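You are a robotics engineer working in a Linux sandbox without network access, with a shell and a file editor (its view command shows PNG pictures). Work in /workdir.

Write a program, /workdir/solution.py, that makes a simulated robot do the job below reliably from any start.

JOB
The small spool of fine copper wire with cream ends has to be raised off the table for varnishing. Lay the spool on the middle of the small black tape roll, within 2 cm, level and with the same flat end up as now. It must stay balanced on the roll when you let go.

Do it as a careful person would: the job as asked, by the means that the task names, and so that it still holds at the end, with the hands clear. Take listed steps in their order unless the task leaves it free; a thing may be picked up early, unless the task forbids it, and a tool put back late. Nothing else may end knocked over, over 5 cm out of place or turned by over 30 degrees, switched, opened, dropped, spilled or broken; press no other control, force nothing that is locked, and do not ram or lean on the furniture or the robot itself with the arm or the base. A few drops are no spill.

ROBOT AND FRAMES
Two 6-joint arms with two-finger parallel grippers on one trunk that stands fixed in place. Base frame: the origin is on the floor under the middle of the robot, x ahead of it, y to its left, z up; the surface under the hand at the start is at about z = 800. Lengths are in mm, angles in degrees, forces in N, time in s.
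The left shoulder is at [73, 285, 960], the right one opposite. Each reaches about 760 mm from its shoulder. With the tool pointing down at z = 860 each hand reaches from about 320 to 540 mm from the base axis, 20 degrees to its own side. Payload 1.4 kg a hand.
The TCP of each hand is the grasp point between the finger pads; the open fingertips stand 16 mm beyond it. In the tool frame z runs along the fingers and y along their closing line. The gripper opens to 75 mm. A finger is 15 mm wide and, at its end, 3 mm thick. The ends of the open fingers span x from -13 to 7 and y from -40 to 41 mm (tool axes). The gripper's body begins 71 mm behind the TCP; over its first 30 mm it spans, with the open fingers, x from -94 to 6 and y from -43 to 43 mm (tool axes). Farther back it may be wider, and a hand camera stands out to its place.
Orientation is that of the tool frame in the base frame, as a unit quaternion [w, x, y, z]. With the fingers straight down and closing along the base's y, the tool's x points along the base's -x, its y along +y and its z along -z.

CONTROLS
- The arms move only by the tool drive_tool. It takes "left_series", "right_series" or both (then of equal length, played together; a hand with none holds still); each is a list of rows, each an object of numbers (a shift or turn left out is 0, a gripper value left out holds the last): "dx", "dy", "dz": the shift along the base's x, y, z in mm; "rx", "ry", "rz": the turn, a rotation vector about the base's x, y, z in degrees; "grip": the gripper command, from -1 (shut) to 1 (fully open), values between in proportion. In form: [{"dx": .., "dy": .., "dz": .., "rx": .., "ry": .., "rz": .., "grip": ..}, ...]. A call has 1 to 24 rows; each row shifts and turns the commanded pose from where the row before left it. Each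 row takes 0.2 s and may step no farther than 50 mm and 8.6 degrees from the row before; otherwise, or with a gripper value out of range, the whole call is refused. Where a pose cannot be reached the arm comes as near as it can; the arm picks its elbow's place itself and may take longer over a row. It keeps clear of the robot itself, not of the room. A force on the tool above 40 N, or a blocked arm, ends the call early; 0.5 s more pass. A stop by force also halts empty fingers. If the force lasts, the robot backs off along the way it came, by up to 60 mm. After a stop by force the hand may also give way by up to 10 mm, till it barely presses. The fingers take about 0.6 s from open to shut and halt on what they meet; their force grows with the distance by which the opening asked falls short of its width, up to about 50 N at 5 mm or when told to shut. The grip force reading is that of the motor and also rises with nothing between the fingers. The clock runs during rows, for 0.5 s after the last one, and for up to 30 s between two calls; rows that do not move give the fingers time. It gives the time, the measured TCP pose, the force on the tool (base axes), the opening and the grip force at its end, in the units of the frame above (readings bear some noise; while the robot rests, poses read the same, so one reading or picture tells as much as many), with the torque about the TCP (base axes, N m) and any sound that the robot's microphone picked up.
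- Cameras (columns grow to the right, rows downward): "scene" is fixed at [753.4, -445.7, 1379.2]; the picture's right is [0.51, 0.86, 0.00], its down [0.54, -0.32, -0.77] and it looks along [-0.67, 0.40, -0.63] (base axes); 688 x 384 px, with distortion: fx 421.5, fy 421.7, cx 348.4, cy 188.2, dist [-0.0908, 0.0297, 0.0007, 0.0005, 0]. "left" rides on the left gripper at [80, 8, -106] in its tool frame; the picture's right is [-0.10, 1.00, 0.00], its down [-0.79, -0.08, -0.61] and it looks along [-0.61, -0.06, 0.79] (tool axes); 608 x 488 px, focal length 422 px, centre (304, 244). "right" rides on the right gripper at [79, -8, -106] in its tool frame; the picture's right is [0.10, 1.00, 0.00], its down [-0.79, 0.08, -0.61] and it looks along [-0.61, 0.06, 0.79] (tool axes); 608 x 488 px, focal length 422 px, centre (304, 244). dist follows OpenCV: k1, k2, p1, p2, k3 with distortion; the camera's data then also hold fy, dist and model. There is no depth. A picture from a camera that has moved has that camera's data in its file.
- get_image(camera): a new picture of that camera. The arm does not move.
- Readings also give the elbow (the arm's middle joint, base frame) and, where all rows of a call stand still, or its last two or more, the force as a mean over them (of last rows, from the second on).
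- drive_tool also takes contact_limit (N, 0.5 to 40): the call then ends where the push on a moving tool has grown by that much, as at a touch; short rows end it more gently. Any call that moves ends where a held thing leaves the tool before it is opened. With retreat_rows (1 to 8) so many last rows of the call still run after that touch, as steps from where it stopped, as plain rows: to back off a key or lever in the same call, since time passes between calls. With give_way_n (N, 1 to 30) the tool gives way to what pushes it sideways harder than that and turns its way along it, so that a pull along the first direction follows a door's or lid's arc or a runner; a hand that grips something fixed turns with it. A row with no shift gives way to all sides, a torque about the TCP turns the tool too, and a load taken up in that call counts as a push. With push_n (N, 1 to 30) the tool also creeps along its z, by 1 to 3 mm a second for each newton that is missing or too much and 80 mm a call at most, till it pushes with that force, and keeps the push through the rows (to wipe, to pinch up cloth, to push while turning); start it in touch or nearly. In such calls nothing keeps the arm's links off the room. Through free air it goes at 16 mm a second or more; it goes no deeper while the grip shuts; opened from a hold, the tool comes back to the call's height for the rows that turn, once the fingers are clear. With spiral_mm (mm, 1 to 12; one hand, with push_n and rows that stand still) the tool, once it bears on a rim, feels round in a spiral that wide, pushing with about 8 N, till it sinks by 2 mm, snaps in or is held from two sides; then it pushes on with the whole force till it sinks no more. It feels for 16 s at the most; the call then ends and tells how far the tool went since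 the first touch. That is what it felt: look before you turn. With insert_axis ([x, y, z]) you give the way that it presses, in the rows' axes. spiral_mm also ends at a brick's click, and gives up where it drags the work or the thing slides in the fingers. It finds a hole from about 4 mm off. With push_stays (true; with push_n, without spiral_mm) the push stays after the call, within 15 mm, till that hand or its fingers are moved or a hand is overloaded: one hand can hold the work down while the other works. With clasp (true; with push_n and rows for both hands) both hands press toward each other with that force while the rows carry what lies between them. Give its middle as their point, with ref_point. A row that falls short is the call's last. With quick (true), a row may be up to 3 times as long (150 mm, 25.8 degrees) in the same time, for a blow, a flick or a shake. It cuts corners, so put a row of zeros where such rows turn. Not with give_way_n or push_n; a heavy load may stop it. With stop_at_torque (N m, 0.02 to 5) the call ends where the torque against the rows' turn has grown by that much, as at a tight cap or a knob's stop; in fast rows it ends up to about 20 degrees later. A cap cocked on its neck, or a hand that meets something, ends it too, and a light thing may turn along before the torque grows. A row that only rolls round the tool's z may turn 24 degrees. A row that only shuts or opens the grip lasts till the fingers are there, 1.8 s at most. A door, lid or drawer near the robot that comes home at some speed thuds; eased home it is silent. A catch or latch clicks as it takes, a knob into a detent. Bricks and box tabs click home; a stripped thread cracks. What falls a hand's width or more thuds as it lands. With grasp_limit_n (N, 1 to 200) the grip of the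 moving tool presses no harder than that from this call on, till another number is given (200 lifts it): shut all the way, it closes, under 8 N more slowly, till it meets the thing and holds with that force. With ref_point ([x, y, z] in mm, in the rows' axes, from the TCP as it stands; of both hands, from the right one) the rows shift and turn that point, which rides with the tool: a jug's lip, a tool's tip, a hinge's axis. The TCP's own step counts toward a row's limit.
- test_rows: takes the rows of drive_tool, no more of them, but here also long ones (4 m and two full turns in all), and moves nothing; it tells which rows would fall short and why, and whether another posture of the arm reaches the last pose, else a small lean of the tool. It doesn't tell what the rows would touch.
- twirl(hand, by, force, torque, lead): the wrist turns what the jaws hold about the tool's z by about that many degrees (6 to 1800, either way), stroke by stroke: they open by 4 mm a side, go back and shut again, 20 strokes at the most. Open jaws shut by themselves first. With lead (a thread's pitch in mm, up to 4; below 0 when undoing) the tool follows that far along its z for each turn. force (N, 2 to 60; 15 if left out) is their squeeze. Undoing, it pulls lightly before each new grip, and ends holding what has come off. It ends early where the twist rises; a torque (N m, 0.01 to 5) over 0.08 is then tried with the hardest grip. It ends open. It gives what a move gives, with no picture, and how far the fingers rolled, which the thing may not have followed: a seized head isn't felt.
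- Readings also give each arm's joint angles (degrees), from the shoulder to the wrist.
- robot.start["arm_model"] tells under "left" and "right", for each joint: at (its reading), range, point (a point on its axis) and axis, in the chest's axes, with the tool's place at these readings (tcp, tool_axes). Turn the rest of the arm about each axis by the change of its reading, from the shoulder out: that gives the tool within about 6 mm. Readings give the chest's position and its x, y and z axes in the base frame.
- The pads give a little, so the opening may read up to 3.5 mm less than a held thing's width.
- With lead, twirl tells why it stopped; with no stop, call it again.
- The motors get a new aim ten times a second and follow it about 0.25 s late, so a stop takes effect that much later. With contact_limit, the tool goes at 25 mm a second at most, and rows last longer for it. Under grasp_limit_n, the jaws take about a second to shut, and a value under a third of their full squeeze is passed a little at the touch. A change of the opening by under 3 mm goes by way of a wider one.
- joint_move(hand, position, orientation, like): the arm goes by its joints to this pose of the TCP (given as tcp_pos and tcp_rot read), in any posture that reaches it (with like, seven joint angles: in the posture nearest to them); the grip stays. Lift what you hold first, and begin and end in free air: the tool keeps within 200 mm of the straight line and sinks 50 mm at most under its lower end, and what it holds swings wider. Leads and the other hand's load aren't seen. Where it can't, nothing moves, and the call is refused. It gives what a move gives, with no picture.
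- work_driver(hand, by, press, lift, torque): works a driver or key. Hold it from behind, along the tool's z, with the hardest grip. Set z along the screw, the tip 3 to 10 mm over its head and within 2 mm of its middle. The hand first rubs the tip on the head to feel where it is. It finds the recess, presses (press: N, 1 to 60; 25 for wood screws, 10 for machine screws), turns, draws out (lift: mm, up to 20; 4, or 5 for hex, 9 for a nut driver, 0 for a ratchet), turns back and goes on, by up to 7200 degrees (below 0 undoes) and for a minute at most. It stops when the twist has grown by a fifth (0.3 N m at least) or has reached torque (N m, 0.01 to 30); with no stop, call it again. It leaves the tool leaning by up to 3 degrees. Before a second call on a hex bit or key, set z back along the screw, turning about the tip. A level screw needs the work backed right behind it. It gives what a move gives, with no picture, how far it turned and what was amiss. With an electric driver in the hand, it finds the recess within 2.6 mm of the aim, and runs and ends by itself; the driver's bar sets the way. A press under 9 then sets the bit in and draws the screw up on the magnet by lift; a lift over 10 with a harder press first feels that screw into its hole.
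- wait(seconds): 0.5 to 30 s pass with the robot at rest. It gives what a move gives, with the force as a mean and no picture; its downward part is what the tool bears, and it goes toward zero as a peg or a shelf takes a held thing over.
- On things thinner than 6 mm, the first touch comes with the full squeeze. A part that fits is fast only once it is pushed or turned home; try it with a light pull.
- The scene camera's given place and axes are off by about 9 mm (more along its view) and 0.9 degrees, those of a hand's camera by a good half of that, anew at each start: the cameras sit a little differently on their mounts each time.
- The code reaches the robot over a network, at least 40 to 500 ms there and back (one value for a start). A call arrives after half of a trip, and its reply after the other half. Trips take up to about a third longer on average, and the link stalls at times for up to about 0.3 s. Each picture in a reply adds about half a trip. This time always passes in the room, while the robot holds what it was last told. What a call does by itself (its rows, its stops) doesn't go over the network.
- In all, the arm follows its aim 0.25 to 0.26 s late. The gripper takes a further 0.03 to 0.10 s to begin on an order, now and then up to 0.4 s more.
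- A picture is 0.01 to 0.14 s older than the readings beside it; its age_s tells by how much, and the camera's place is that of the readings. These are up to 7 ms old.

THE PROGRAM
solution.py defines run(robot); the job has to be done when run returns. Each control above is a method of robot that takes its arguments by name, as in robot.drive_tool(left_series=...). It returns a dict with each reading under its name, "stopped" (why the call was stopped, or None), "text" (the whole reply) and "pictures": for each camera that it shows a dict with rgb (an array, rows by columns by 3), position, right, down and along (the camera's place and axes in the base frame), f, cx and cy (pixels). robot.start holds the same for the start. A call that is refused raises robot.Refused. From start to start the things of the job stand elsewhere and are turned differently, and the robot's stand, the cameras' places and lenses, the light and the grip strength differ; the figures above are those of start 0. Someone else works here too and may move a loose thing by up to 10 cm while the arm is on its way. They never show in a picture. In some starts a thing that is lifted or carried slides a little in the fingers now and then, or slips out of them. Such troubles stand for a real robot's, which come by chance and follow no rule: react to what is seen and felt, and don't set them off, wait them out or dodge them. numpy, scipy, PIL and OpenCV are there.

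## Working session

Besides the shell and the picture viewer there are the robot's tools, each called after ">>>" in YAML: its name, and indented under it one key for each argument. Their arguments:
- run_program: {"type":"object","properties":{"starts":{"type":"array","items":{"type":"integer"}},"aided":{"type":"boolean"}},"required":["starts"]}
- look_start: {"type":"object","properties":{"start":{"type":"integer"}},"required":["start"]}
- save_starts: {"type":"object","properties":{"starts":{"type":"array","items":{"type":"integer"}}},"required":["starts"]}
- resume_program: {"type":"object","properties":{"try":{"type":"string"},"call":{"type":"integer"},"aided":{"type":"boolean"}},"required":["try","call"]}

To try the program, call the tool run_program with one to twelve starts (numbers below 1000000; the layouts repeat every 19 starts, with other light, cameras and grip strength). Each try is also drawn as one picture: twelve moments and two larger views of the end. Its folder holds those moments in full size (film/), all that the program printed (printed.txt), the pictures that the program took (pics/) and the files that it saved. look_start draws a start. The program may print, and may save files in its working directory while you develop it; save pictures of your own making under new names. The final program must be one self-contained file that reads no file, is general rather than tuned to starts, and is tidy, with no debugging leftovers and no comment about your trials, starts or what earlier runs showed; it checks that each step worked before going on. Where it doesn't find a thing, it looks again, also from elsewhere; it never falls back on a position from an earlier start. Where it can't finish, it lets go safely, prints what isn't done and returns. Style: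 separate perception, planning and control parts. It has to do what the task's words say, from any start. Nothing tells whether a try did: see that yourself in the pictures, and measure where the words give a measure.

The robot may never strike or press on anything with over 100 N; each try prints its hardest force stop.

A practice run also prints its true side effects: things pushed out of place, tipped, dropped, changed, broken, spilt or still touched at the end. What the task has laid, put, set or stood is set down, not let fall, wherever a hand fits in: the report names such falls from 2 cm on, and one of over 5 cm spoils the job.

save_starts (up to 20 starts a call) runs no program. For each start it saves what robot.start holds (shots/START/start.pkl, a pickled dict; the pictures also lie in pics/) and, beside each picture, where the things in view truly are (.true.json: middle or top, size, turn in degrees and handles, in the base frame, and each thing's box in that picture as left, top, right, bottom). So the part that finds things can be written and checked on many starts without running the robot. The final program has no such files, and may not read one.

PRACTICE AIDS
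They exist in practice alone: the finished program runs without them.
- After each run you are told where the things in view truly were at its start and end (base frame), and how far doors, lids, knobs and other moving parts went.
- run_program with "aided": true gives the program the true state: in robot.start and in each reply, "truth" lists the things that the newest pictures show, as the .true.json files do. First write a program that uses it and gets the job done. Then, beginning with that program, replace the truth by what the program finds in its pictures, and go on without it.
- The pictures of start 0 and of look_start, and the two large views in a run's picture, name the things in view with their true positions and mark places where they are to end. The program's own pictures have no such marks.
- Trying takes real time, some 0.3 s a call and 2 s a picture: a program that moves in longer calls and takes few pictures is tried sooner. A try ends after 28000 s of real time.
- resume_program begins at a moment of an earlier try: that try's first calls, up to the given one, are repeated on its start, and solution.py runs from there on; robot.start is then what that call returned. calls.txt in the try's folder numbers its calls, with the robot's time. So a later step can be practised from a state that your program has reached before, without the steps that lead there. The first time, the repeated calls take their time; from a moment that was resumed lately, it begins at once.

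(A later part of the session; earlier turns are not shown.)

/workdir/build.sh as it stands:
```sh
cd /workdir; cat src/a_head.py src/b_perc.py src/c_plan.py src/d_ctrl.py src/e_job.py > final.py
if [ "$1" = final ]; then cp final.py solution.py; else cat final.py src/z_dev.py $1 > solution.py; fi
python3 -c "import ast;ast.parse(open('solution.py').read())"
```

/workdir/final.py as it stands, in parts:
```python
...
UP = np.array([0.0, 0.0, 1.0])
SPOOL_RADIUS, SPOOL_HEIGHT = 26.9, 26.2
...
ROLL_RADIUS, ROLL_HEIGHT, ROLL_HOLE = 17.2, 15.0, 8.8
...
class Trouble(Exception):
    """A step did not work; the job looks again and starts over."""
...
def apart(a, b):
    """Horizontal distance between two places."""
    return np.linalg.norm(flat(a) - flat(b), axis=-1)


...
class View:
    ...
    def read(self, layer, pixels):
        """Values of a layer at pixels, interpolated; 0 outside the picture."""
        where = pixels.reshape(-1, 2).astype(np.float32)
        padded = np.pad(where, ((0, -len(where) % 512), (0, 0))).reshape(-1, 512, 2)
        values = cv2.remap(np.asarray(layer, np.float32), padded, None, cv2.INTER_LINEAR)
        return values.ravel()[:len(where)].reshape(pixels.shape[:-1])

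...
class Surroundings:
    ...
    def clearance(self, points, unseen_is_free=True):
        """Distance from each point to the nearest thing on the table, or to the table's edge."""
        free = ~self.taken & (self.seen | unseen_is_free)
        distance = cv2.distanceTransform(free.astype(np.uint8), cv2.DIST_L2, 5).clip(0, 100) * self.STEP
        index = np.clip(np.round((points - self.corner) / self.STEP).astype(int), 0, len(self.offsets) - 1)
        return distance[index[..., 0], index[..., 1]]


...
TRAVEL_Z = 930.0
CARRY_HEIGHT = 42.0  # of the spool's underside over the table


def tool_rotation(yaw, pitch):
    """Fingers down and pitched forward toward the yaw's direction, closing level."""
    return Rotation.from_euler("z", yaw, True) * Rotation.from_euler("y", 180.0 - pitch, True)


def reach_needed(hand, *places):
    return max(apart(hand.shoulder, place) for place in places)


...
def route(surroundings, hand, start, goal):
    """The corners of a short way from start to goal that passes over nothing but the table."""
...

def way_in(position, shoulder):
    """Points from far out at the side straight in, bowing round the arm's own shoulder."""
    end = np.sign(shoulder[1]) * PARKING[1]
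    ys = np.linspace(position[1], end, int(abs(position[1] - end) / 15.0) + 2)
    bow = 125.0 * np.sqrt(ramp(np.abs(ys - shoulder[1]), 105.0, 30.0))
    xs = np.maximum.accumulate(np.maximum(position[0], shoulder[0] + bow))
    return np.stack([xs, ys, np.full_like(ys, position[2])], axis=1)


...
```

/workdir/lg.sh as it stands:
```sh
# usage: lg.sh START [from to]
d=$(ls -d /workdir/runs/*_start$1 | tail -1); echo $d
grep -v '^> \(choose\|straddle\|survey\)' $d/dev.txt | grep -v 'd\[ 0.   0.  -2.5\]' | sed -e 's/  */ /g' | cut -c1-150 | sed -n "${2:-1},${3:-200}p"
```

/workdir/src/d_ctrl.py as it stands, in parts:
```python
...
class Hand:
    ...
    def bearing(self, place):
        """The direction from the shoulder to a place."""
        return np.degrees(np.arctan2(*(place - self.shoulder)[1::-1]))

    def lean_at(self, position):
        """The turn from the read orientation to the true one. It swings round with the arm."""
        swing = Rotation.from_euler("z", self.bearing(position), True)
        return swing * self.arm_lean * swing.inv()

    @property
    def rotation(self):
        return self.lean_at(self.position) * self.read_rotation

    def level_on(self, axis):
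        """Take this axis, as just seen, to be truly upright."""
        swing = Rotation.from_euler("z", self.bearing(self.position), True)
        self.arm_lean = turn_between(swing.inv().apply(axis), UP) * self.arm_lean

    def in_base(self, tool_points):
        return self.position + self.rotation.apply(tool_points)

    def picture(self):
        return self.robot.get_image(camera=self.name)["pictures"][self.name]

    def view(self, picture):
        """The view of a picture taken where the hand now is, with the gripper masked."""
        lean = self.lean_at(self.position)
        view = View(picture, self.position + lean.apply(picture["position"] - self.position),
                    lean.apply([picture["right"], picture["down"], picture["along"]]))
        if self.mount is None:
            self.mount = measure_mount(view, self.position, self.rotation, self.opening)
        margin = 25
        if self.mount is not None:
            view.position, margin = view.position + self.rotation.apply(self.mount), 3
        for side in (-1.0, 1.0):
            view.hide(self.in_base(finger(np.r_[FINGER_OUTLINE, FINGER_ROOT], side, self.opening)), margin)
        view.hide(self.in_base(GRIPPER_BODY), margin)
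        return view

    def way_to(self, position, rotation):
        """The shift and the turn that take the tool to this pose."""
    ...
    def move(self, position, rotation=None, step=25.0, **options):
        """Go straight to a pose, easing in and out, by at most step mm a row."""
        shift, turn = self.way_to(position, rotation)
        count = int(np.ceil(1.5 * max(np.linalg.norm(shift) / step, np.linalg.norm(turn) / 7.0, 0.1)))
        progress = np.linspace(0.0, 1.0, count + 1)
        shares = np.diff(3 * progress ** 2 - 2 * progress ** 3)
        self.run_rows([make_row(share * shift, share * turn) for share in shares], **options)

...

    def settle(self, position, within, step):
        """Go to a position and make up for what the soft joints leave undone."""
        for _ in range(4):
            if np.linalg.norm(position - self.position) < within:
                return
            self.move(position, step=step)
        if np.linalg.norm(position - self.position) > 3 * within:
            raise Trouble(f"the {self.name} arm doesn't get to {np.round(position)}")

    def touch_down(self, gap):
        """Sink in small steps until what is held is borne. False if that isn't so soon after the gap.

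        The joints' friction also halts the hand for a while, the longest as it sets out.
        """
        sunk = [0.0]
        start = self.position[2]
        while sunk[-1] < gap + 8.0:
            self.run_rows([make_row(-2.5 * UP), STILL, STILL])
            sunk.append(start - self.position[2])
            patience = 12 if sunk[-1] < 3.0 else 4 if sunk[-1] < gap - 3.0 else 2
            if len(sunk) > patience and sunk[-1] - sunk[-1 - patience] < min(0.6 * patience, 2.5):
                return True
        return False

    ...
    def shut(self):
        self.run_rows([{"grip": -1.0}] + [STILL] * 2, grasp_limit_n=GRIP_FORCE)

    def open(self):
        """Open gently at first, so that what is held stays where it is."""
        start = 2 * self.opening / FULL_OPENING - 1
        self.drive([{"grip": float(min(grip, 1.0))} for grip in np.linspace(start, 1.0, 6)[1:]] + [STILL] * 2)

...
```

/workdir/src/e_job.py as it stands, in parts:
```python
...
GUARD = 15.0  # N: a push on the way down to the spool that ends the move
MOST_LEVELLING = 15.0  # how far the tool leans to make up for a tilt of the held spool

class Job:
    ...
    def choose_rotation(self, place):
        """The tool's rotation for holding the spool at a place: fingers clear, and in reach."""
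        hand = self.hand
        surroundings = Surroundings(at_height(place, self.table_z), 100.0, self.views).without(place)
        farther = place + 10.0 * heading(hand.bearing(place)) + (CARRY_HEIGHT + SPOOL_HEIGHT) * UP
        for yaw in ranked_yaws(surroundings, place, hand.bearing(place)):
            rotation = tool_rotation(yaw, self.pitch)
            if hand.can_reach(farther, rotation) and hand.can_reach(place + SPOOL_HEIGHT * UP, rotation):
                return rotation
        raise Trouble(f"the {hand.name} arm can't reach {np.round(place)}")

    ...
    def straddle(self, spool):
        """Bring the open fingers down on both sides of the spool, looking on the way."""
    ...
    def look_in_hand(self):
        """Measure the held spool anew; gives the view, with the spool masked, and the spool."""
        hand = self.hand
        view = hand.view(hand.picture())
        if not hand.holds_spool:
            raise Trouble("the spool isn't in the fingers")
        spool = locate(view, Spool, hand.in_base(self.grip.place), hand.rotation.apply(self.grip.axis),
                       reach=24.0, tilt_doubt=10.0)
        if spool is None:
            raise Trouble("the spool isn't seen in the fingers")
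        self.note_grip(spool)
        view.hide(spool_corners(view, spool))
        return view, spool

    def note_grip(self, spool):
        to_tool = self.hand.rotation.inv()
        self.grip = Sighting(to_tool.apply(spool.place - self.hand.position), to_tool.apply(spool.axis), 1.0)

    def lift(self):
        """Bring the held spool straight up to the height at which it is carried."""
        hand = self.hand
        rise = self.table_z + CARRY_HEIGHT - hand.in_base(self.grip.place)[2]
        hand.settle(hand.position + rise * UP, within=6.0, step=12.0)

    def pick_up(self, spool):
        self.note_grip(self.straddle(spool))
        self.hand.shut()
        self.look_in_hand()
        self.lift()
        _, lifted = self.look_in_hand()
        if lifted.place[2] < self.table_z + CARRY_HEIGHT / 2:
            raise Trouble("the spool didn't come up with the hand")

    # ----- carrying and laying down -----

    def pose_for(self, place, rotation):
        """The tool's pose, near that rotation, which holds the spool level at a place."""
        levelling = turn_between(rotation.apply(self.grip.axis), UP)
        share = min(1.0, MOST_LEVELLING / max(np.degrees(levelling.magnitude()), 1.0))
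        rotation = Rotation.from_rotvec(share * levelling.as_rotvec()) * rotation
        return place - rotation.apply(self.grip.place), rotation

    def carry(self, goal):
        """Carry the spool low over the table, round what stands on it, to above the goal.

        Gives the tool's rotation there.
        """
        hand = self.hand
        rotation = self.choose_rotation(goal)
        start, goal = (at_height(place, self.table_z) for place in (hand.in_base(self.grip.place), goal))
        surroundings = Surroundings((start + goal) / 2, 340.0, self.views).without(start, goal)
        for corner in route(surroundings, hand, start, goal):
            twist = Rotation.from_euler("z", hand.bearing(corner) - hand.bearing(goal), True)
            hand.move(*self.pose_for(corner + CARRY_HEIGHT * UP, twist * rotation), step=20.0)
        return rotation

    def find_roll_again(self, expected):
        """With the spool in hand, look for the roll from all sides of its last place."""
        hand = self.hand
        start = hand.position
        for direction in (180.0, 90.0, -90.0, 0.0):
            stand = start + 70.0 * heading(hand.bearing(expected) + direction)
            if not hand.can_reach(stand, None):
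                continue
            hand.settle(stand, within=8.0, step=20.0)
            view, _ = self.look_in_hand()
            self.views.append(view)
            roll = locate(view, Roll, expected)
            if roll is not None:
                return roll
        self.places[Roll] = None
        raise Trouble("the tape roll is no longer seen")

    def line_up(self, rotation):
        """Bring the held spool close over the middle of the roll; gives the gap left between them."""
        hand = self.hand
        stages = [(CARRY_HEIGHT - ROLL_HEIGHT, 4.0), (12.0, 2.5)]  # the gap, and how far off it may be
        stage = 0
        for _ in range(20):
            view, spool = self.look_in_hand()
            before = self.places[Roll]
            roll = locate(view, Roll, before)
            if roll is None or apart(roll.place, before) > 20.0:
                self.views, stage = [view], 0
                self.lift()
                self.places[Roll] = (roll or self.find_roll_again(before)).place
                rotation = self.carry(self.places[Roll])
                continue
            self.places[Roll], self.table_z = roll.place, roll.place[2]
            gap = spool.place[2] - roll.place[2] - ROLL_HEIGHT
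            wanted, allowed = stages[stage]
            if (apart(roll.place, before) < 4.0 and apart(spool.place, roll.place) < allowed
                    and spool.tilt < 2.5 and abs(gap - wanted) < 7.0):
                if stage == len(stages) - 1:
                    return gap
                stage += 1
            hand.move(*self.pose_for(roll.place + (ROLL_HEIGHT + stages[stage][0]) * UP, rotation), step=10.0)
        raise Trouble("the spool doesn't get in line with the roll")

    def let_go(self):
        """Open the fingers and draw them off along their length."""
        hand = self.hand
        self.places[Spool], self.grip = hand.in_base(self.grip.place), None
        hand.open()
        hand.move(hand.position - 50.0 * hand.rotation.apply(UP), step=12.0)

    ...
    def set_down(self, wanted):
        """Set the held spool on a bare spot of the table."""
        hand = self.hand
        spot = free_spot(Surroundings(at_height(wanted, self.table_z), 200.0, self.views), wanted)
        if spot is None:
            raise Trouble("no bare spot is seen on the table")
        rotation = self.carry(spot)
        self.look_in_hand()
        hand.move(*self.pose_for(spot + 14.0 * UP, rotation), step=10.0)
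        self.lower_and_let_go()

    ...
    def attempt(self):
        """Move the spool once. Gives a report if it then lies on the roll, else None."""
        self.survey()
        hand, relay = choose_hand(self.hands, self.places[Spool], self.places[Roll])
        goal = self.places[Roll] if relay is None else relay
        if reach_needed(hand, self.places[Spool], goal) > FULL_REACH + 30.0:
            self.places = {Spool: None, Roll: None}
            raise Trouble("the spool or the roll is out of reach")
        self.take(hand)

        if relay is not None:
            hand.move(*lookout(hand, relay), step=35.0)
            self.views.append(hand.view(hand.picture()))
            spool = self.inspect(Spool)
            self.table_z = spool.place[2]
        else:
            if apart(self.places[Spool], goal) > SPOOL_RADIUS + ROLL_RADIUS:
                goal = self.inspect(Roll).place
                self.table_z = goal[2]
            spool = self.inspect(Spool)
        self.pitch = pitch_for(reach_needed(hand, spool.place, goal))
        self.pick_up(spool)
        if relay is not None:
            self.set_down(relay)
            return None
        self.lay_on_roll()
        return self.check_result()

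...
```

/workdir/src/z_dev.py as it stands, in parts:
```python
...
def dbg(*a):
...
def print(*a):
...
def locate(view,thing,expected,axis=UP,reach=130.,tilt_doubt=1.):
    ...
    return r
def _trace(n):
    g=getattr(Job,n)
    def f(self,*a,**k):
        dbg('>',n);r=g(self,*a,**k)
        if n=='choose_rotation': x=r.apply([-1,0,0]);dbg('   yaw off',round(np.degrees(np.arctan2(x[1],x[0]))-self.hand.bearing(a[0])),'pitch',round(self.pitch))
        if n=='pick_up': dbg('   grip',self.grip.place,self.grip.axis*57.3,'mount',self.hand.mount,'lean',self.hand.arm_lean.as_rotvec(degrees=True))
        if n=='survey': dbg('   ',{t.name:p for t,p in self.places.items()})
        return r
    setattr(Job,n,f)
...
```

View /workdir/runs/009_start7/film.png

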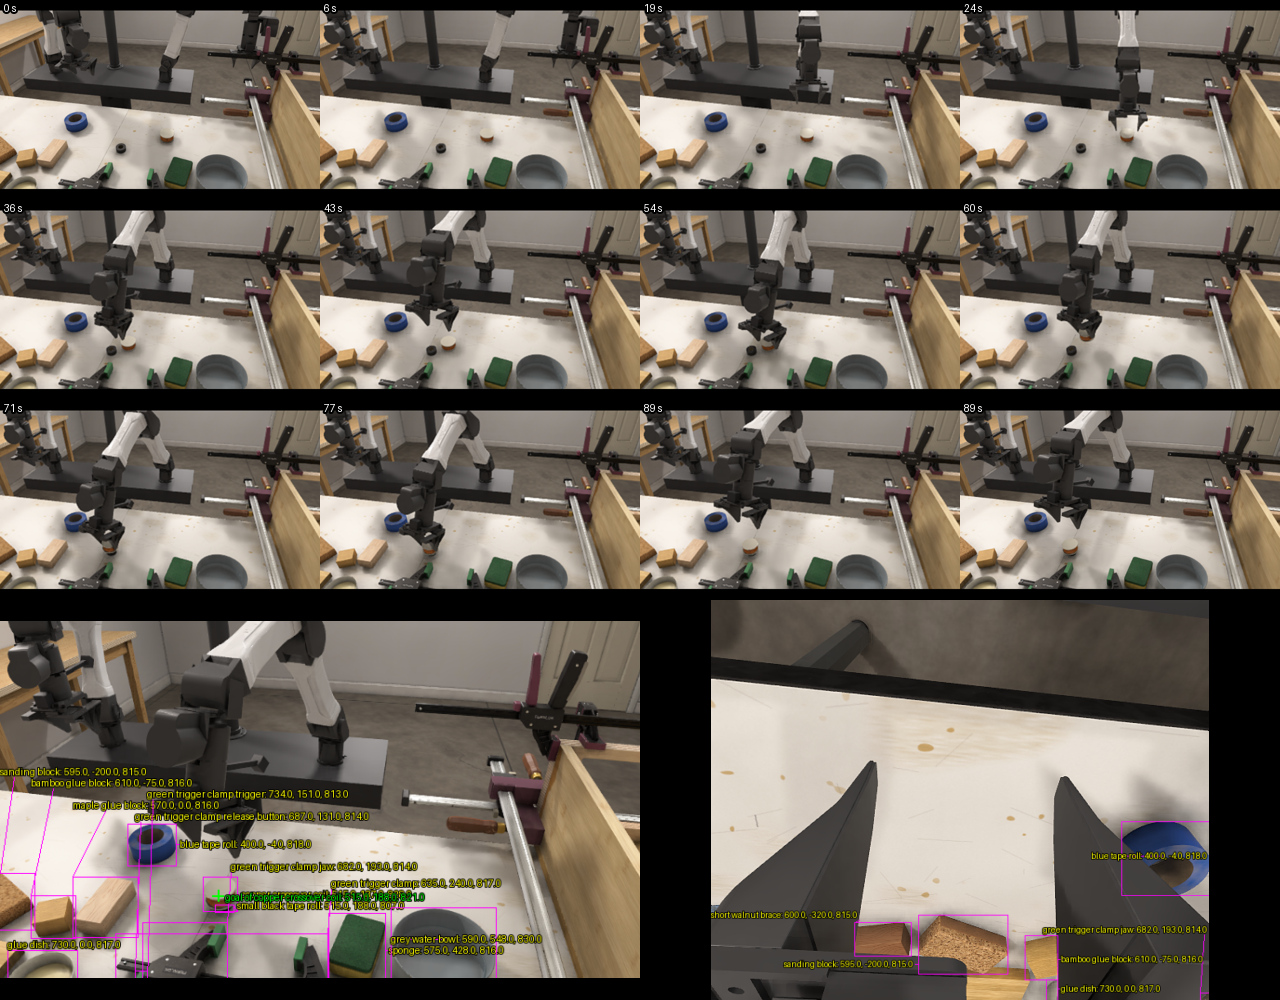

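```bash
cd /workdir; python3 - <<'E'
p='src/c_plan.py';s=open(p).read()
s=s.replace("CARRY_HEIGHT = 42.0  # of the spool's underside over the table\n","LOW_CARRY, HIGH_CARRY = 29.0, 45.0  # of the spool's underside: over the roll, and over anything else\n")
s=s.replace('''def way_in(''','''def waypoints(surroundings, start, corners):
    """Places a short way apart along a route: low where it was seen to be clear, else high."""
    points = [start]
    for corner in corners:
        points.extend(np.linspace(points[-1], corner, int(apart(points[-1], corner) / 70.0) + 2)[1:])
    legs = np.linspace(points[:-1], points[1:], 10)
    tight = surroundings.clearance(legs, unseen_is_free=False).min(0) < SPOOL_RADIUS + 13.0
    heights = np.where(np.r_[tight, False] | np.r_[False, tight], HIGH_CARRY, LOW_CARRY)
    return points + heights[:, None] * UP


def way_in(''')
open(p,'w').write(s)
p='src/e_job.py';s=open(p).read()
s=s.replace("(CARRY_HEIGHT + SPOOL_HEIGHT) * UP","(HIGH_CARRY + SPOOL_HEIGHT) * UP")
a=s.index("    def lift(");b=s.index("    # ----- carrying")
s=s[:a]+'''    @property
    def held_place(self):
        return self.hand.in_base(self.grip.place)

    def lift(self, height):
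        """See to it that the held spool is at least about that high over the table."""
        for _ in range(5):
            lack = self.table_z + height - self.held_place[2]
            if lack < 4.0:
                return
            self.hand.move(self.hand.position + lack * UP, step=12.0)
        if lack > 10.0:
            raise Trouble(f"the {self.hand.name} arm doesn't get the spool up")

    def pick_up(self, spool):
        self.note_grip(self.straddle(spool))
        self.hand.shut()
        _, gripped = self.look_in_hand()
        self.lift(max(LOW_CARRY, gripped.place[2] - self.table_z + 16.0))
        _, lifted = self.look_in_hand()
        if lifted.place[2] < gripped.place[2] + 7.0:
            raise Trouble("the spool didn't come up with the hand")

'''+s[b:]
s=s.replace('''        for corner in route(surroundings, hand, start, goal):
            twist = Rotation.from_euler("z", hand.bearing(corner) - hand.bearing(goal), True)
            hand.move(*self.pose_for(corner + CARRY_HEIGHT * UP, twist * rotation), step=20.0)
        return rotation
''','''        points = waypoints(surroundings, start, route(surroundings, hand, start, goal))
        yaws = np.linspace(twist_of(hand, hand.rotation, start), twist_of(hand, rotation, goal), len(points))
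        for point, ahead, twist in zip(points, points[1:], yaws[1:]):
            self.lift(point[2] - self.table_z)
            hand.move(*self.pose_for(ahead, tool_rotation(hand.bearing(ahead) + twist, self.pitch)), step=20.0)
        return rotation
''').replace("yaws = np.linspace(twist_of(hand, hand.rotation, start), twist_of(hand, rotation, goal), len(points))","twists = np.linspace(yaw_of(hand.rotation) - hand.bearing(start),\n                             yaw_of(rotation) - hand.bearing(goal), len(points))").replace("yaws[1:]","twists[1:]")
s=s.replace('''        hand = self.hand
        start = hand.position
        for direction''','''        hand = self.hand
        self.lift(HIGH_CARRY)
        start = hand.position
        for direction''').replace('''            hand.settle(stand, within=8.0, step=20.0)
''','''            hand.move(stand, step=20.0)
            self.lift(HIGH_CARRY)
''')
a=s.index("    def line_up(");b=s.index("    def let_go(")
s=s[:a]+'''    def line_up(self, rotation):
        """Bring the held spool close over the middle of the roll; gives the gap left between them."""
        for _ in range(16):
            view, spool = self.look_in_hand()
            before = self.places[Roll]
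            roll = locate(view, Roll, before)
            if roll is None or apart(roll.place, before) > 20.0:
                self.views = [view]
                self.places[Roll] = (roll or self.find_roll_again(before)).place
                rotation = self.carry(self.places[Roll])
                continue
            self.places[Roll], self.table_z = roll.place, roll.place[2]
            miss = apart(spool.place, roll.place)
            gap = spool.place[2] - roll.place[2] - ROLL_HEIGHT
            if apart(roll.place, before) < 4.0 and miss < 3.0 and spool.tilt < 3.0 and 2.0 < gap < 19.0:
                return gap
            wanted = LAST_GAP if miss < 6.0 else max(gap, LAST_GAP)
            self.hand.move(*self.pose_for(roll.place + (ROLL_HEIGHT + wanted) * UP, rotation), step=10.0)
        raise Trouble("the spool doesn't get in line with the roll")

'''+s[b:]
s=s.replace('''                return
            self.lift()
''','''                return
            self.lift(LOW_CARRY)
''').replace('''                self.lift()
                self.set_down''','''                self.set_down''').replace("spot + 14.0 * UP","spot + LAST_GAP * UP")
s=s.replace("MOST_LEVELLING =","LAST_GAP = 12.0  # under the spool, from where it is lowered by feel\nMOST_LEVELLING =")
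head,tail=s.split("    def lift(")
tail=tail.replace("hand.in_base(self.grip.place)","self.held_place")
s=head+"    def lift("+tail
open(p,'w').write(s)
p='src/c_plan.py';s=open(p).read()
s=s.replace('''def reach_needed(''','''def yaw_of(rotation):
    closing = rotation.apply([0.0, 1.0, 0.0])
    return np.degrees(np.arctan2(-closing[0], closing[1]))


def reach_needed(''')
open(p,'w').write(s)
p='src/d_ctrl.py';s=open(p).read()
a=s.index("    def settle(");b=s.index("    def touch_down(")
s=s[:a]+s[b:]
open(p,'w').write(s)
p='src/z_dev.py';s=open(p).read()
s=s.replace("def _trace(n):","""_wp=waypoints
def waypoints(*a):
    r=_wp(*a);dbg('   way',np.round(r-[0,0,a[1][2]]).astype(int).tolist());return r
def _trace(n):""")
open(p,'w').write(s)
E
grep -n "CARRY_HEIGHT\|settle\|self.lift()" src/[a-e]*.py; sh build.sh; python3 -c "
exec(open('final.py').read())
print(yaw_of(tool_rotation(33,20)),yaw_of(tool_rotation(-100,30)))"
```

```text
33.0 -100.0
```

>>> run_program:
  starts: [4,5,6,8,9,10]
  aided: true

```text
start 4: the program ran to its end; ended at 177 s after 140 calls; force stops 0; side effects: none; picture: runs/010_start4/film.png
truly, at the start (base frame, mm): copper crossover coil middle [417.0, 87.0, 813.0], turned 63.0 degrees; small black tape roll middle [291.0, -263.0, 807.0], turned 23.0 degrees; blue tape roll middle [350.0, -351.0, 818.0], turned -90.0 degrees; sanding block middle [545.0, -200.0, 815.0], turned -114.0 degrees; sponge middle [525.0, 428.0, 816.0]; short walnut brace middle [550.0, -320.0, 815.0], turned -74.0 degrees; bamboo glue block middle [560.0, -75.0, 816.0], turned -62.0 degrees; grey water bowl middle [540.0, 548.0, 830.0], turned -90.0 degrees; maple glue block middle [520.0, 0.0, 816.0], turned 0.0 degrees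; green trigger clamp middle [585.0, 240.0, 817.0], turned -90.0 degrees; bamboo panel middle [695.0, -185.0, 809.0], turned -90.0 degrees; plywood offcut middle [660.0, 462.0, 811.0], turned -99.0 degrees; blue shop rag middle [601.0, -494.0, 801.0]; green trigger clamp jaw middle [632.0, 193.0, 814.0], slid to 120.0 (shut 0.0, open 150.0); scrap tray middle [695.0, 460.0, 815.0], turned 0.0 degrees; glue dish middle [680.0, 0.0, 817.0], turned -90.0 degrees
truly, at the end (base frame, mm): copper crossover coil middle [288.0, -266.0, 828.0], turned 26.0 degrees; small black tape roll middle [291.0, -263.0, 807.0], turned 23.0 degrees; blue tape roll middle [350.0, -351.0, 818.0], turned -90.0 degrees; sponge middle [525.0, 428.0, 816.0]; sanding block middle [545.0, -200.0, 815.0], turned -114.0 degrees; short walnut brace middle [550.0, -320.0, 815.0], turned -74.0 degrees; grey water bowl middle [540.0, 548.0, 830.0], turned -90.0 degrees; green trigger clamp middle [585.0, 240.0, 817.0], turned -90.0 degrees; bamboo glue block middle [560.0, -75.0, 816.0], turned -62.0 degrees; maple glue block middle [520.0, 0.0, 816.0], turned 0.0 degrees; plywood offcut middle [660.0, 462.0, 811.0], turned -99.0 degrees; blue shop rag middle [601.0, -494.0, 801.0]; green trigger clamp jaw middle [632.0, 193.0, 814.0], slid to 120.0 (shut 0.0, open 150.0); scrap tray middle [695.0, 460.0, 815.0], turned 0.0 degrees; bamboo panel middle [695.0, -185.0, 809.0], turned -90.0 degrees
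truly, parts that move: green trigger clamp jaw slides from 0 (shut) to 150 (open) mm: 120 at the start, 120 to 120 on the way, 120 at the end; green trigger clamp trigger turns from 0 (shut) to 22 (open) degrees: -0 at the start, -0 to -0 on the way, -0 at the end; green trigger clamp release button slides from 0 (shut) to 5 (open) mm: -0 at the start, -0 to -0 on the way, -0 at the end
#21 Starting over: the right arm was stopped: stopped in row 3 (right hand): the held thing left the tool; the commanded pose is now the measured one.
#45 Starting over: the right arm was stopped: stopped in row 5 (right hand): the held thing left the tool; the commanded pose is now the measured one.
#70 Starting over: the right arm was stopped: stopped in row 6 (right hand): the held thing left the tool; the commanded pose is now the measured one.
#94 Starting over: the right arm was stopped: stopped in row 5 (right hand): the held thing left the tool; the commanded pose is now the measured one.
#140 Done: the spool lies on the tape roll, 1.9 mm off the roll's middle and tilted by 0.2 degrees.

start 5: the program ran to its end; ended at 57 s after 44 calls; force stops 0; side effects: none; picture: runs/010_start5/film.png
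truly, at the start (base frame, mm): copper crossover coil middle [390.0, 224.0, 813.0], turned -115.0 degrees; small black tape roll middle [404.0, 18.0, 807.0], turned 158.0 degrees; blue tape roll middle [400.0, -123.0, 818.0], turned -90.0 degrees; maple glue block middle [570.0, 0.0, 816.0], turned 0.0 degrees; sponge middle [575.0, 428.0, 816.0]; bamboo glue block middle [610.0, -75.0, 816.0], turned -62.0 degrees; green trigger clamp middle [635.0, 240.0, 817.0], turned -90.0 degrees; green trigger clamp jaw middle [682.0, 193.0, 814.0], slid to 120.0 (shut 0.0, open 150.0); sanding block middle [595.0, -200.0, 815.0], turned -114.0 degrees; green trigger clamp release button middle [687.0, 131.0, 814.0], slid to -0.0 (shut 0.0, open 5.0); grey water bowl middle [590.0, 548.0, 830.0], turned -90.0 degrees
truly, at the end (base frame, mm): copper crossover coil middle [403.0, 17.0, 828.0], turned -139.0 degrees; small black tape roll middle [404.0, 18.0, 807.0], turned 158.0 degrees; blue tape roll middle [400.0, -123.0, 818.0], turned -90.0 degrees; maple glue block middle [570.0, 0.0, 816.0], turned 0.0 degrees; bamboo glue block middle [610.0, -75.0, 816.0], turned -62.0 degrees; sanding block middle [595.0, -200.0, 815.0], turned -114.0 degrees; green trigger clamp release button middle [687.0, 131.0, 814.0], slid to -0.0 (shut 0.0, open 5.0); green trigger clamp jaw middle [682.0, 193.0, 814.0], slid to 120.0 (shut 0.0, open 150.0); glue dish middle [730.0, 0.0, 817.0], turned -90.0 degrees; green trigger clamp trigger middle [734.0, 151.0, 813.0], turned to -0.0 degrees (shut 0.0, open 22.0); green trigger clamp middle [635.0, 240.0, 817.0], turned -90.0 degrees; short walnut brace middle [600.0, -320.0, 815.0], turned -74.0 degrees; bamboo panel middle [745.0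, -185.0, 809.0], turned -90.0 degrees
truly, parts that move: green trigger clamp jaw slides from 0 (shut) to 150 (open) mm: 120 at the start, 120 to 120 on the way, 120 at the end; green trigger clamp release button slides from 0 (shut) to 5 (open) mm: -0 at the start, -0 to -0 on the way, -0 at the end; green trigger clamp trigger turns from 0 (shut) to 22 (open) degrees: -0 at the start, -0 to -0 on the way, -0 at the end
#44 Done: the spool lies on the tape roll, 2.8 mm off the roll's middle and tilted by 0.6 degrees.

start 6: the program ran to its end; ended at 65 s after 54 calls; force stops 0; side effects: none; picture: runs/010_start6/film.png
truly, at the start (base frame, mm): copper crossover coil middle [374.0, -30.0, 813.0], turned -106.0 degrees; small black tape roll middle [244.0, 27.0, 807.0], turned -68.0 degrees; blue tape roll middle [319.0, -200.0, 818.0], turned -90.0 degrees; maple glue block middle [520.0, 0.0, 816.0], turned 0.0 degrees; sanding block middle [545.0, -200.0, 815.0], turned -114.0 degrees; bamboo glue block middle [560.0, -75.0, 816.0], turned -62.0 degrees; short walnut brace middle [550.0, -320.0, 815.0], turned -74.0 degrees; green trigger clamp release button middle [637.0, 131.0, 814.0], slid to -0.0 (shut 0.0, open 5.0); green trigger clamp jaw middle [632.0, 193.0, 814.0], slid to 120.0 (shut 0.0, open 150.0); green trigger clamp middle [585.0, 240.0, 817.0], turned -90.0 degrees; green trigger clamp trigger middle [684.0, 151.0, 813.0], turned to -0.0 degrees (shut 0.0, open 22.0); sponge middle [525.0, 428.0, 816.0]; glue dish middle [680.0, 0.0, 817.0], turned -90.0 degrees; bamboo panel middle [695.0, -185.0, 809.0], turned -90.0 degrees
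truly, at the end (base frame, mm): copper crossover coil middle [244.0, 27.0, 828.0], turned -146.0 degrees; small black tape roll middle [244.0, 27.0, 807.0], turned -68.0 degrees; blue tape roll middle [319.0, -200.0, 818.0], turned -90.0 degrees; maple glue block middle [520.0, 0.0, 816.0], turned 0.0 degrees; bamboo glue block middle [560.0, -75.0, 816.0], turned -62.0 degrees; sponge middle [525.0, 428.0, 816.0]; sanding block middle [545.0, -200.0, 815.0], turned -114.0 degrees; front parallel clamp handle middle [213.0, 627.0, 844.0], turned to 0.0 degrees (shut -2880.0, open 2880.0); green trigger clamp middle [585.0, 240.0, 817.0], turned -90.0 degrees; green trigger clamp release button middle [637.0, 131.0, 814.0], slid to -0.0 (shut 0.0, open 5.0); green trigger clamp jaw middle [632.0, 193.0, 814.0], slid to 120.0 (shut 0.0, open 150.0)
truly, parts that move: green trigger clamp release button slides from 0 (shut) to 5 (open) mm: -0 at the start, -0 to -0 on the way, -0 at the end; green trigger clamp jaw slides from 0 (shut) to 150 (open) mm: 120 at the start, 120 to 120 on the way, 120 at the end; green trigger clamp trigger turns from 0 (shut) to 22 (open) degrees: -0 at the start, -0 to -0 on the way, -0 at the end; front parallel clamp handle turns from -2880 (shut) to 2880 (open) degrees: 0 at the start, 0 to 0 on the way, 0 at the end
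#54 Done: the spool lies on the tape roll, 2.1 mm off the roll's middle and tilted by 1.2 degrees.

start 8: the program ran to its end; ended at 456 s after 296 calls; force stops 0; side effects: black tape was pushed out of place; coil was dropped, not set down; picture: runs/010_start8/film.png
truly, at the start (base frame, mm): copper crossover coil middle [443.0, 58.0, 813.0], turned -88.0 degrees; small black tape roll middle [315.0, 76.0, 807.0], turned 83.0 degrees; blue tape roll middle [382.0, -150.0, 818.0], turned -90.0 degrees; maple glue block middle [620.0, 50.0, 816.0], turned 0.0 degrees; sanding block middle [645.0, -150.0, 815.0], turned -114.0 degrees; bamboo glue block middle [660.0, -25.0, 816.0], turned -62.0 degrees; green trigger clamp jaw middle [732.0, 243.0, 814.0], slid to 120.0 (shut 0.0, open 150.0); sponge middle [625.0, 478.0, 816.0]; green trigger clamp release button middle [737.0, 181.0, 814.0], slid to -0.0 (shut 0.0, open 5.0); green trigger clamp middle [685.0, 290.0, 817.0], turned -90.0 degrees
truly, at the end (base frame, mm): small black tape roll middle [537.0, 66.0, 807.0], turned 75.0 degrees; blue tape roll middle [382.0, -150.0, 818.0], turned -90.0 degrees; sanding block middle [645.0, -150.0, 815.0], turned -114.0 degrees; bamboo glue block middle [660.0, -25.0, 816.0], turned -62.0 degrees; maple glue block middle [620.0, 50.0, 816.0], turned 0.0 degrees; short walnut brace middle [650.0, -270.0, 815.0], turned -74.0 degrees; bamboo panel middle [795.0, -135.0, 809.0], turned -90.0 degrees; glue dish middle [780.0, 50.0, 817.0], turned -90.0 degrees; blue shop rag middle [701.0, -444.0, 801.0]; green trigger clamp release button middle [737.0, 181.0, 814.0], slid to -0.0 (shut 0.0, open 5.0)
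truly, parts that move: green trigger clamp jaw slides from 0 (shut) to 150 (open) mm: 120 at the start, 120 to 120 on the way, 120 at the end; green trigger clamp release button slides from 0 (shut) to 5 (open) mm: -0 at the start, -0 to -0 on the way, -0 at the end; green trigger clamp trigger turns from 0 (shut) to 22 (open) degrees: -0 at the start, -0 to -0 on the way, -0 at the end
#9 Starting over: the spool has been moved.
#28 Starting over: the left arm was stopped: stopped in row 3 (left hand): the held thing left the tool; the commanded pose is now the measured one.
#103 Starting over: the left arm was stopped: stopped in row 2 (left hand): the held thing left the tool; the commanded pose is now the measured one.
#112 Starting over: the spool isn't where it seemed to be.
#134 Starting over: the spool is nowhere to be seen.
#157 Starting over: the spool is nowhere to be seen.
#180 Starting over: the spool is nowhere to be seen.
#203 Starting over: the spool is nowhere to be seen.
#226 Starting over: the spool is nowhere to be seen.
#249 Starting over: the spool is nowhere to be seen.
#272 Starting over: the spool is nowhere to be seen.
#295 Starting over: the spool is nowhere to be seen.
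#296 Not done: the spool does not lie on the tape roll.

start 9: the program ran to its end; ended at 74 s after 64 calls; force stops 0; side effects: none; picture: runs/010_start9/film.png
truly, at the start (base frame, mm): copper crossover coil middle [418.0, 118.0, 813.0], turned 13.0 degrees; small black tape roll middle [342.0, 84.0, 807.0], turned -88.0 degrees; blue tape roll middle [450.0, -80.0, 818.0], turned -90.0 degrees; front parallel clamp handle middle [313.0, 577.0, 844.0], turned to 0.0 degrees (shut -2880.0, open 2880.0); maple glue block middle [620.0, -50.0, 816.0], turned 0.0 degrees; sponge middle [625.0, 378.0, 816.0]; front parallel clamp release button middle [260.0, 624.0, 844.0], slid to -0.0 (shut 0.0, open 5.0); bamboo glue block middle [660.0, -125.0, 816.0], turned -62.0 degrees
truly, at the end (base frame, mm): copper crossover coil middle [343.0, 82.0, 828.0], turned 17.0 degrees; small black tape roll middle [342.0, 84.0, 807.0], turned -88.0 degrees; blue tape roll middle [450.0, -80.0, 818.0], turned -90.0 degrees; maple glue block middle [620.0, -50.0, 816.0], turned 0.0 degrees; bamboo glue block middle [660.0, -125.0, 816.0], turned -62.0 degrees; green trigger clamp jaw middle [732.0, 143.0, 814.0], slid to 120.0 (shut 0.0, open 150.0); green trigger clamp middle [685.0, 190.0, 817.0], turned -90.0 degrees
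truly, parts that move: front parallel clamp handle turns from -2880 (shut) to 2880 (open) degrees: 0 at the start, 0 to 0 on the way, 0 at the end; front parallel clamp release button slides from 0 (shut) to 5 (open) mm: -0 at the start, -0 to -0 on the way, -0 at the end; green trigger clamp jaw slides from 0 (shut) to 150 (open) mm: 120 at the start, 120 to 120 on the way, 120 at the end; green trigger clamp release button slides from 0 (shut) to 5 (open) mm: -0 at the start, -0 to -0 on the way, -0 at the end; green trigger clamp trigger turns from 0 (shut) to 22 (open) degrees: -0 at the start, -0 to -0 on the way, -0 at the end
#18 Starting over: the left arm was stopped: stopped in row 4 (left hand): the held thing left the tool; the commanded pose is now the measured one.
#64 Done: the spool lies on the tape roll, 4.0 mm off the roll's middle and tilted by 0.4 degrees.

start 10: the program ran to its end; ended at 53 s after 46 calls; force stops 0; side effects: none; picture: runs/010_start10/film.png
truly, at the start (base frame, mm): copper crossover coil middle [408.0, 177.0, 813.0], turned 105.0 degrees; small black tape roll middle [372.0, 6.0, 807.0], turned -156.0 degrees; blue tape roll middle [450.0, -140.0, 818.0], turned -90.0 degrees; front parallel clamp handle middle [313.0, 577.0, 844.0], turned to 0.0 degrees (shut -2880.0, open 2880.0); sponge middle [625.0, 378.0, 816.0]; maple glue block middle [620.0, -50.0, 816.0], turned 0.0 degrees; green trigger clamp middle [685.0, 190.0, 817.0], turned -90.0 degrees; bamboo glue block middle [660.0, -125.0, 816.0], turned -62.0 degrees
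truly, at the end (base frame, mm): copper crossover coil middle [373.0, 4.0, 828.0], turned 81.0 degrees; small black tape roll middle [372.0, 6.0, 807.0], turned -156.0 degrees; blue tape roll middle [450.0, -140.0, 818.0], turned -90.0 degrees; maple glue block middle [620.0, -50.0, 816.0], turned 0.0 degrees; bamboo glue block middle [660.0, -125.0, 816.0], turned -62.0 degrees; sanding block middle [645.0, -250.0, 815.0], turned -114.0 degrees; green trigger clamp jaw middle [732.0, 143.0, 814.0], slid to 120.0 (shut 0.0, open 150.0); glue dish middle [780.0, -50.0, 817.0], turned -90.0 degrees; green trigger clamp middle [685.0, 190.0, 817.0], turned -90.0 degrees
truly, parts that move: front parallel clamp handle turns from -2880 (shut) to 2880 (open) degrees: 0 at the start, 0 to 0 on the way, 0 at the end; green trigger clamp release button slides from 0 (shut) to 5 (open) mm: -0 at the start, -0 to -0 on the way, -0 at the end; green trigger clamp jaw slides from 0 (shut) to 150 (open) mm: 120 at the start, 120 to 120 on the way, 120 at the end; green trigger clamp trigger turns from 0 (shut) to 22 (open) degrees: -0 at the start, -0 to -0 on the way, -0 at the end
#46 Done: the spool lies on the tape roll, 3.4 mm off the roll's middle and tilted by 0.1 degrees.
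```

```bash
cd /workdir; sh lg.sh 8 1 100 | sed -e 's/stopped in row/row/' | cut -c1-135
```

```text
/workdir/runs/010_start8
 {'spool': array([420., 67., 800.]), 'tape roll': array([311., 77., 800.])}
#1 t6.9 r d[ -44.8 -170.4 -2.4] -> [223, -238.9, 978.6] F[2.1, 2.1, 0.3] w75.0 S[443, 58, 813] t0 R[315, 76, 807] 
#2 t9.6 l d[-74.6 -83.7 -52.3] -> [263.5, 119.7, 929.5] F[3.3, -0.9, 0.4] w75.1 S[443, 58, 813] t0 R[315, 76, 807] 
 #3 tape roll: [314.8 76.7 796.2] axis [ 1.2 -0. ] like 0.75 sup 0.84
#4 t12.2 l d[101.9 -17.4 0.5] -> [362.8, 103.7, 931.4] F[-3.3, 1.4, -1.7] w75.1 S[443, 58, 813] t0 R[315, 76, 807] 
 #5 spool: [448.7 58.1 795.1] axis [-0.6 0.9] like 0.87 sup 0.91
> pick_up
 yaw off 0 pitch 20
#8 t15.7 l d[ 65.3 -31.7 -61.3] -> [425.8, 73.7, 871.5] F[-6.2, 2, -0.3] w75.1 S[483, 76, 813] t0 R[315, 76, 807] 
 #9 spool: [507.5 86.4 796. ] axis [ 0.1 -0.1] like 0.84 sup 0.82
*** Starting over: the spool has been moved.
> recover
#11 t20.1 l d[ 0. 0. 58.3] -> [428.2, 72.1, 919] F[0.3, -0.1, -2.2] w75.1 S[529, 95, 813] t0 R[315, 76, 807] 
 {'spool': array([507.7, 86.3, 796.2]), 'tape roll': array([317.5, 76.6, 797.3])}
#12 t21.1 l d[ 0. 0. 11.] -> [429.1, 71.7, 929.2] F[-2, 0.1, -1.7] w75.1 S[529, 95, 813] t0 R[315, 76, 807] 
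#13 t23.4 l d[-160.7 47.5 0.8] -> [272, 118.3, 937.5] F[3.2, -2.1, 1.9] w75.1 S[529, 95, 813] t0 R[315, 76, 807] 
 #14 tape roll: [315.9 78.7 796.6] axis [ 1. -1.1] like 0.75 sup 0.82
#15 t26.5 l d[177. -4. -7.5] -> [445.8, 113, 934.3] F[-6.1, 2.4, -2.2] w75.1 S[529, 95, 813] t0 R[315, 76, 807] 
 #16 spool: [536.1 96.4 797. ] axis [-1.6 0.7] like 0.90 sup 0.90
> pick_up
 yaw off 0 pitch 20
#19 t29.8 l d[ 65.7 -6. -63.4] -> [507.9, 107, 872] F[-6.6, 1.7, -1] w75.1 S[529, 95, 813] t0 R[315, 76, 807] 
 #20 spool: [532.3 97.5 797.1] axis [ 0.5 -0.1] like 0.87 sup 0.85
#21 t32.5 l d[ 13.5 -4.7 -25.4] -> [521.6, 102.5, 846.9] F[-1.6, 0.2, 0.4] w75.1 S[529, 95, 813] t0 R[315, 76, 807] 
 #22 spool: [532.6 97.2 797.7] axis [0.4 0. ] like 0.87 sup 0.85
#23 t35.0 l d[ 7.9 -3.8 -24.3] -> [531.1, 101, 823.3] F[-0.8, -0.6, 0.3] w75.1 S[529, 95, 813] t0 R[315, 76, 807] 
 #24 spool: [532.8 96.9 798.5] axis [ 0.2 -0.2] like 0.87 sup 0.84
#25 t38.1 l d[0. 0. 0.] -> [533.6, 99.9, 823.9] F[-3.61, 1.07, 0.68] w53.3 S[530, 98, 813] t0 R[315, 76, 807] 
 #26 spool: [534.2 100.1 798.1] axis [-0. -0.1] like 0.86 sup 0.91
#27 t40.3 l d[ 0. 0. 29.1] -> [527.8, 102.1, 836.5] F[-5.4, 2, -3.7] w53.3 S[524, 101, 825] t2 R[315, 76, 807] 
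#28 t42.4 l d[ 0. 0. 16.5] -> [530.4, 100.8, 854.4] F[-0.2, -0.9, 0.7] w23.0 S[524, 101, 813] t0 R[315, 76, 807] row 3 (left hand): the
*** Starting over: the left arm was stopped: row 3 (left hand): the held thing left the tool; the commanded pose is now the measured on
> recover
#30 t46.5 l d[0. 0. 0.] -> [530.6, 101.2, 854.5] F[0.4, -0.3, -0.03] w75.1 S[524, 101, 813] t0 R[315, 76, 807] 
#31 t48.2 l d[ 0. 0. 75.5] -> [531.7, 100.8, 933.4] F[-7.2, 3.8, -1.5] w75.1 S[524, 101, 813] t0 R[315, 76, 807] 
 {'spool': array([530.7, 101.7, 798.2]), 'tape roll': array([318.5, 76.1, 798.2])}
#32 t51.4 l d[-262.4 17.9 -3.4] -> [269.9, 118.3, 925.5] F[3.7, -0.1, -0.1] w75.1 S[524, 101, 813] t0 R[315, 76, 807] 
 #33 tape roll: [318. 77.5 797.9] axis [ 0.6 -0.3] like 0.75 sup 0.83
#34 t54.7 l d[200.9 8.6 4.5] -> [467.5, 127.5, 934] F[-3.5, 1.1, -1.5] w75.1 S[524, 101, 813] t0 R[315, 76, 807] 
 #35 spool: [531.2 102.6 796.9] axis [-1.6 0.6] like 0.94 sup 0.92
> pick_up
 yaw off 0 pitch 20
#38 t57.8 l d[ 39. -14.6 -62.6] -> [504.8, 113.1, 872.1] F[-5.5, 2.1, -0.2] w75.1 S[524, 101, 813] t0 R[315, 76, 807] 
 #39 spool: [527.8 103.5 796.7] axis [ 0.5 -0.3] like 0.87 sup 0.86
#40 t60.2 l d[ 12. -5.2 -25.9] -> [516.5, 108.2, 845.4] F[0.2, 0.3, -0.9] w75.1 S[524, 101, 813] t0 R[315, 76, 807] 
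 #41 spool: [528.2 102.9 798.1] axis [ 0.3 -0.1] like 0.86 sup 0.85
#42 t62.7 l d[ 8.5 -4. -22.4] -> [525.5, 104.3, 824.8] F[-7.6, 3.8, 1.4] w75.1 S[524, 101, 813] t0 R[315, 76, 807] 
 #43 spool: [528.3 102.8 798.1] axis [ 0.1 -0.2] like 0.87 sup 0.86
#44 t65.7 l d[0. 0. 0.] -> [528.3, 103.5, 823.2] F[-4.33, 1.19, 0.06] w53.0 S[524, 101, 813] t0 R[315, 76, 807] 
 #45 spool: [528.3 103.5 798.5] axis [0.2 0. ] like 0.83 sup 0.90
#46 t67.9 l d[ 0. 0. 29.1] -> [524.4, 104.8, 837.7] F[-2.2, -0.3, -2.6] w52.7 S[517, 104, 813] t0 R[315, 76, 807] 
#47 t69.1 l d[ 0. 0. 14.6] -> [522.1, 105.9, 846.6] F[6.8, -2.2, -4.2] w52.7 S[514, 105, 821] t1 R[315, 76, 807] 
#48 t70.0 l d[0. 0. 5.6] -> [521.6, 106, 850.8] F[-4.3, 1.4, -5.1] w52.7 S[514, 106, 826] t1 R[315, 76, 807] 
 #49 spool: [517.9 107.8 811.8] axis [ 1.1 -0.4] like 0.89 sup 0.84
 grip [15.8 0.6 35.9] [-18.6 -0.6 -54.2] mount [-3.2 0.7 9.9] lean [ 1. -0.9 0. ]
> lay_on_roll
> carry
 yaw off 40 pitch 20
 way [[518, 108, 45], [452, 98, 45], [385, 87, 45], [319, 77, 45]]
#52 t72.7 l d[ 0. 0. 31.9] -> [522.9, 105.7, 884.7] F[5.1, -1.5, -3.2] w52.7 S[515, 105, 860] t1 R[315, 76, 807] 
#53 t74.6 l d[-68. -9.2 -2. ] -> [456.6, 97.5, 887.7] F[10.5, -3.6, -1.7] w52.6 S[450, 97, 862] t2 R[315, 76, 807] 
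#54 t76.6 l d[-67.9 -10.9 -5. ] -> [389.3, 88, 884.5] F[0.1, 1, -2] w52.6 S[382, 86, 859] t2 R[315, 76, 807] 
#55 t78.5 l d[-66.7 -11.4 -1.8] -> [323.1, 76.4, 885.3] F[4.9, -3.7, -0.6] w52.6 S[316, 73, 859] t2 R[315, 76, 807] 
> line_up
 #56 spool: [321.2 75.9 844.8] axis [-2.7 0.3] like 0.87 sup 0.84
 #56 tape roll: None
> find_roll_again
#58 t82.8 l d[-53.1 45.7 0. ] -> [271.3, 121, 889.2] F[2.7, -1.8, -2.1] w52.6 S[265, 118, 864] t3 R[315, 76, 807] 
 #59 spool: [269.7 120.9 849. ] axis [-3.1 0.6] like 0.95 sup 0.88
 #59 tape roll: [324. 76.5 793.6] axis [-0.1 0.1] like 0.52 sup 0.85
> carry
 yaw off 60 pitch 20
 way [[270, 121, 45], [337, 119, 45], [324, 77, 45]]
#62 t86.0 l d[69.2 -1.5 -5.5] -> [337.5, 118.7, 883.8] F[-3.8, 2.8, -2.5] w52.6 S[329, 113, 859] t0 R[315, 76, 807] 
#63 t87.5 l d[ -9.9 -41.2 -0.1] -> [329.5, 79.8, 884.8] F[-4.2, 5.1, -2.9] w52.6 S[322, 74, 859] t1 R[315, 76, 807] 
 #64 spool: [326.1 78.5 844.8] axis [ 0.2 -0.1] like 0.92 sup 0.85
 #64 tape roll: [317.7 80. 801.1] axis [ 0.1 -0.2] like 0.54 sup 0.67
#65 t89.4 l d[-8.5 1.6 0. ] -> [322.8, 80.9, 880.9] F[3.6, -1, -2.9] w52.6 S[315, 76, 855] t1 R[315, 76, 807] 
 #66 spool: [318.8 79.3 840.7] axis [ 0.3 -0.2] like 0.96 sup 0.86
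 #66 tape roll: None
> find_roll_again
#67 t92.8 l d[0. 0. 5.4] -> [320.4, 82, 883.9] F[0.9, 0.4, -3.8] w52.6 S[313, 77, 858] t1 R[315, 76, 807] 
#69 t94.9 l d[-53.2 45.5 0. ] -> [268.7, 124.7, 888.2] F[4.6, -2.4, -2.3] w52.6 S[261, 119, 863] t1 R[315, 76, 807] 
 #70 spool: [265.5 123.6 847.8] axis [ 0. -0.] like 0.97 sup 0.86
 #70 tape roll: [319.7 80.1 798.3] axis [ 0.1 -0.2] like 0.67 sup 0.82
> carry
 yaw off 40 pitch 20
 way [[266, 124, 45], [320, 80, 45]]
#73 t98.4 l d[ 54.3 -44.7 -1.7] -> [320.6, 81.6, 887.9] F[-5.9, 3.1, -4.6] w52.6 S[312, 77, 862] t0 R[315, 76, 807] 
 #74 spool: [317.1 81.4 847.8] axis [-0.2 0.2] like 0.87 sup 0.83
 #74 tape roll: None
> find_roll_again
#76 t101.9 l d[-53.4 45.2 0. ] -> [271.3, 124.8, 886.2] F[2.2, -2.9, -2.4] w52.6 S[263, 121, 861] t0 R[315, 76, 807] 
 #77 spool: [267.5 124.7 846.1] axis [-0.1 -0.1] like 0.94 sup 0.85
 #77 tape roll: [324.1 77.4 794. ] axis [-0.1 0. ] like 0.64 sup 0.83
> carry
 yaw off 50 pitch 20
 way [[268, 125, 45], [312, 133, 45], [356, 141, 45], [340, 109, 45], [324, 77, 45]]
#80 t104.7 l d[44.1 8.8 -0. ] -> [311.5, 133.7, 887.7] F[-5.7, 5.1, -3] w52.6 S[303, 129, 863] t1 R[315, 76, 807] 
#81 t106.3 l d[47.9 8.6 -1.5] -> [359, 140.8, 885.9] F[-6.5, 2.6, -3.1] w52.6 S[351, 135, 861] t1 R[315, 76, 807] 
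```

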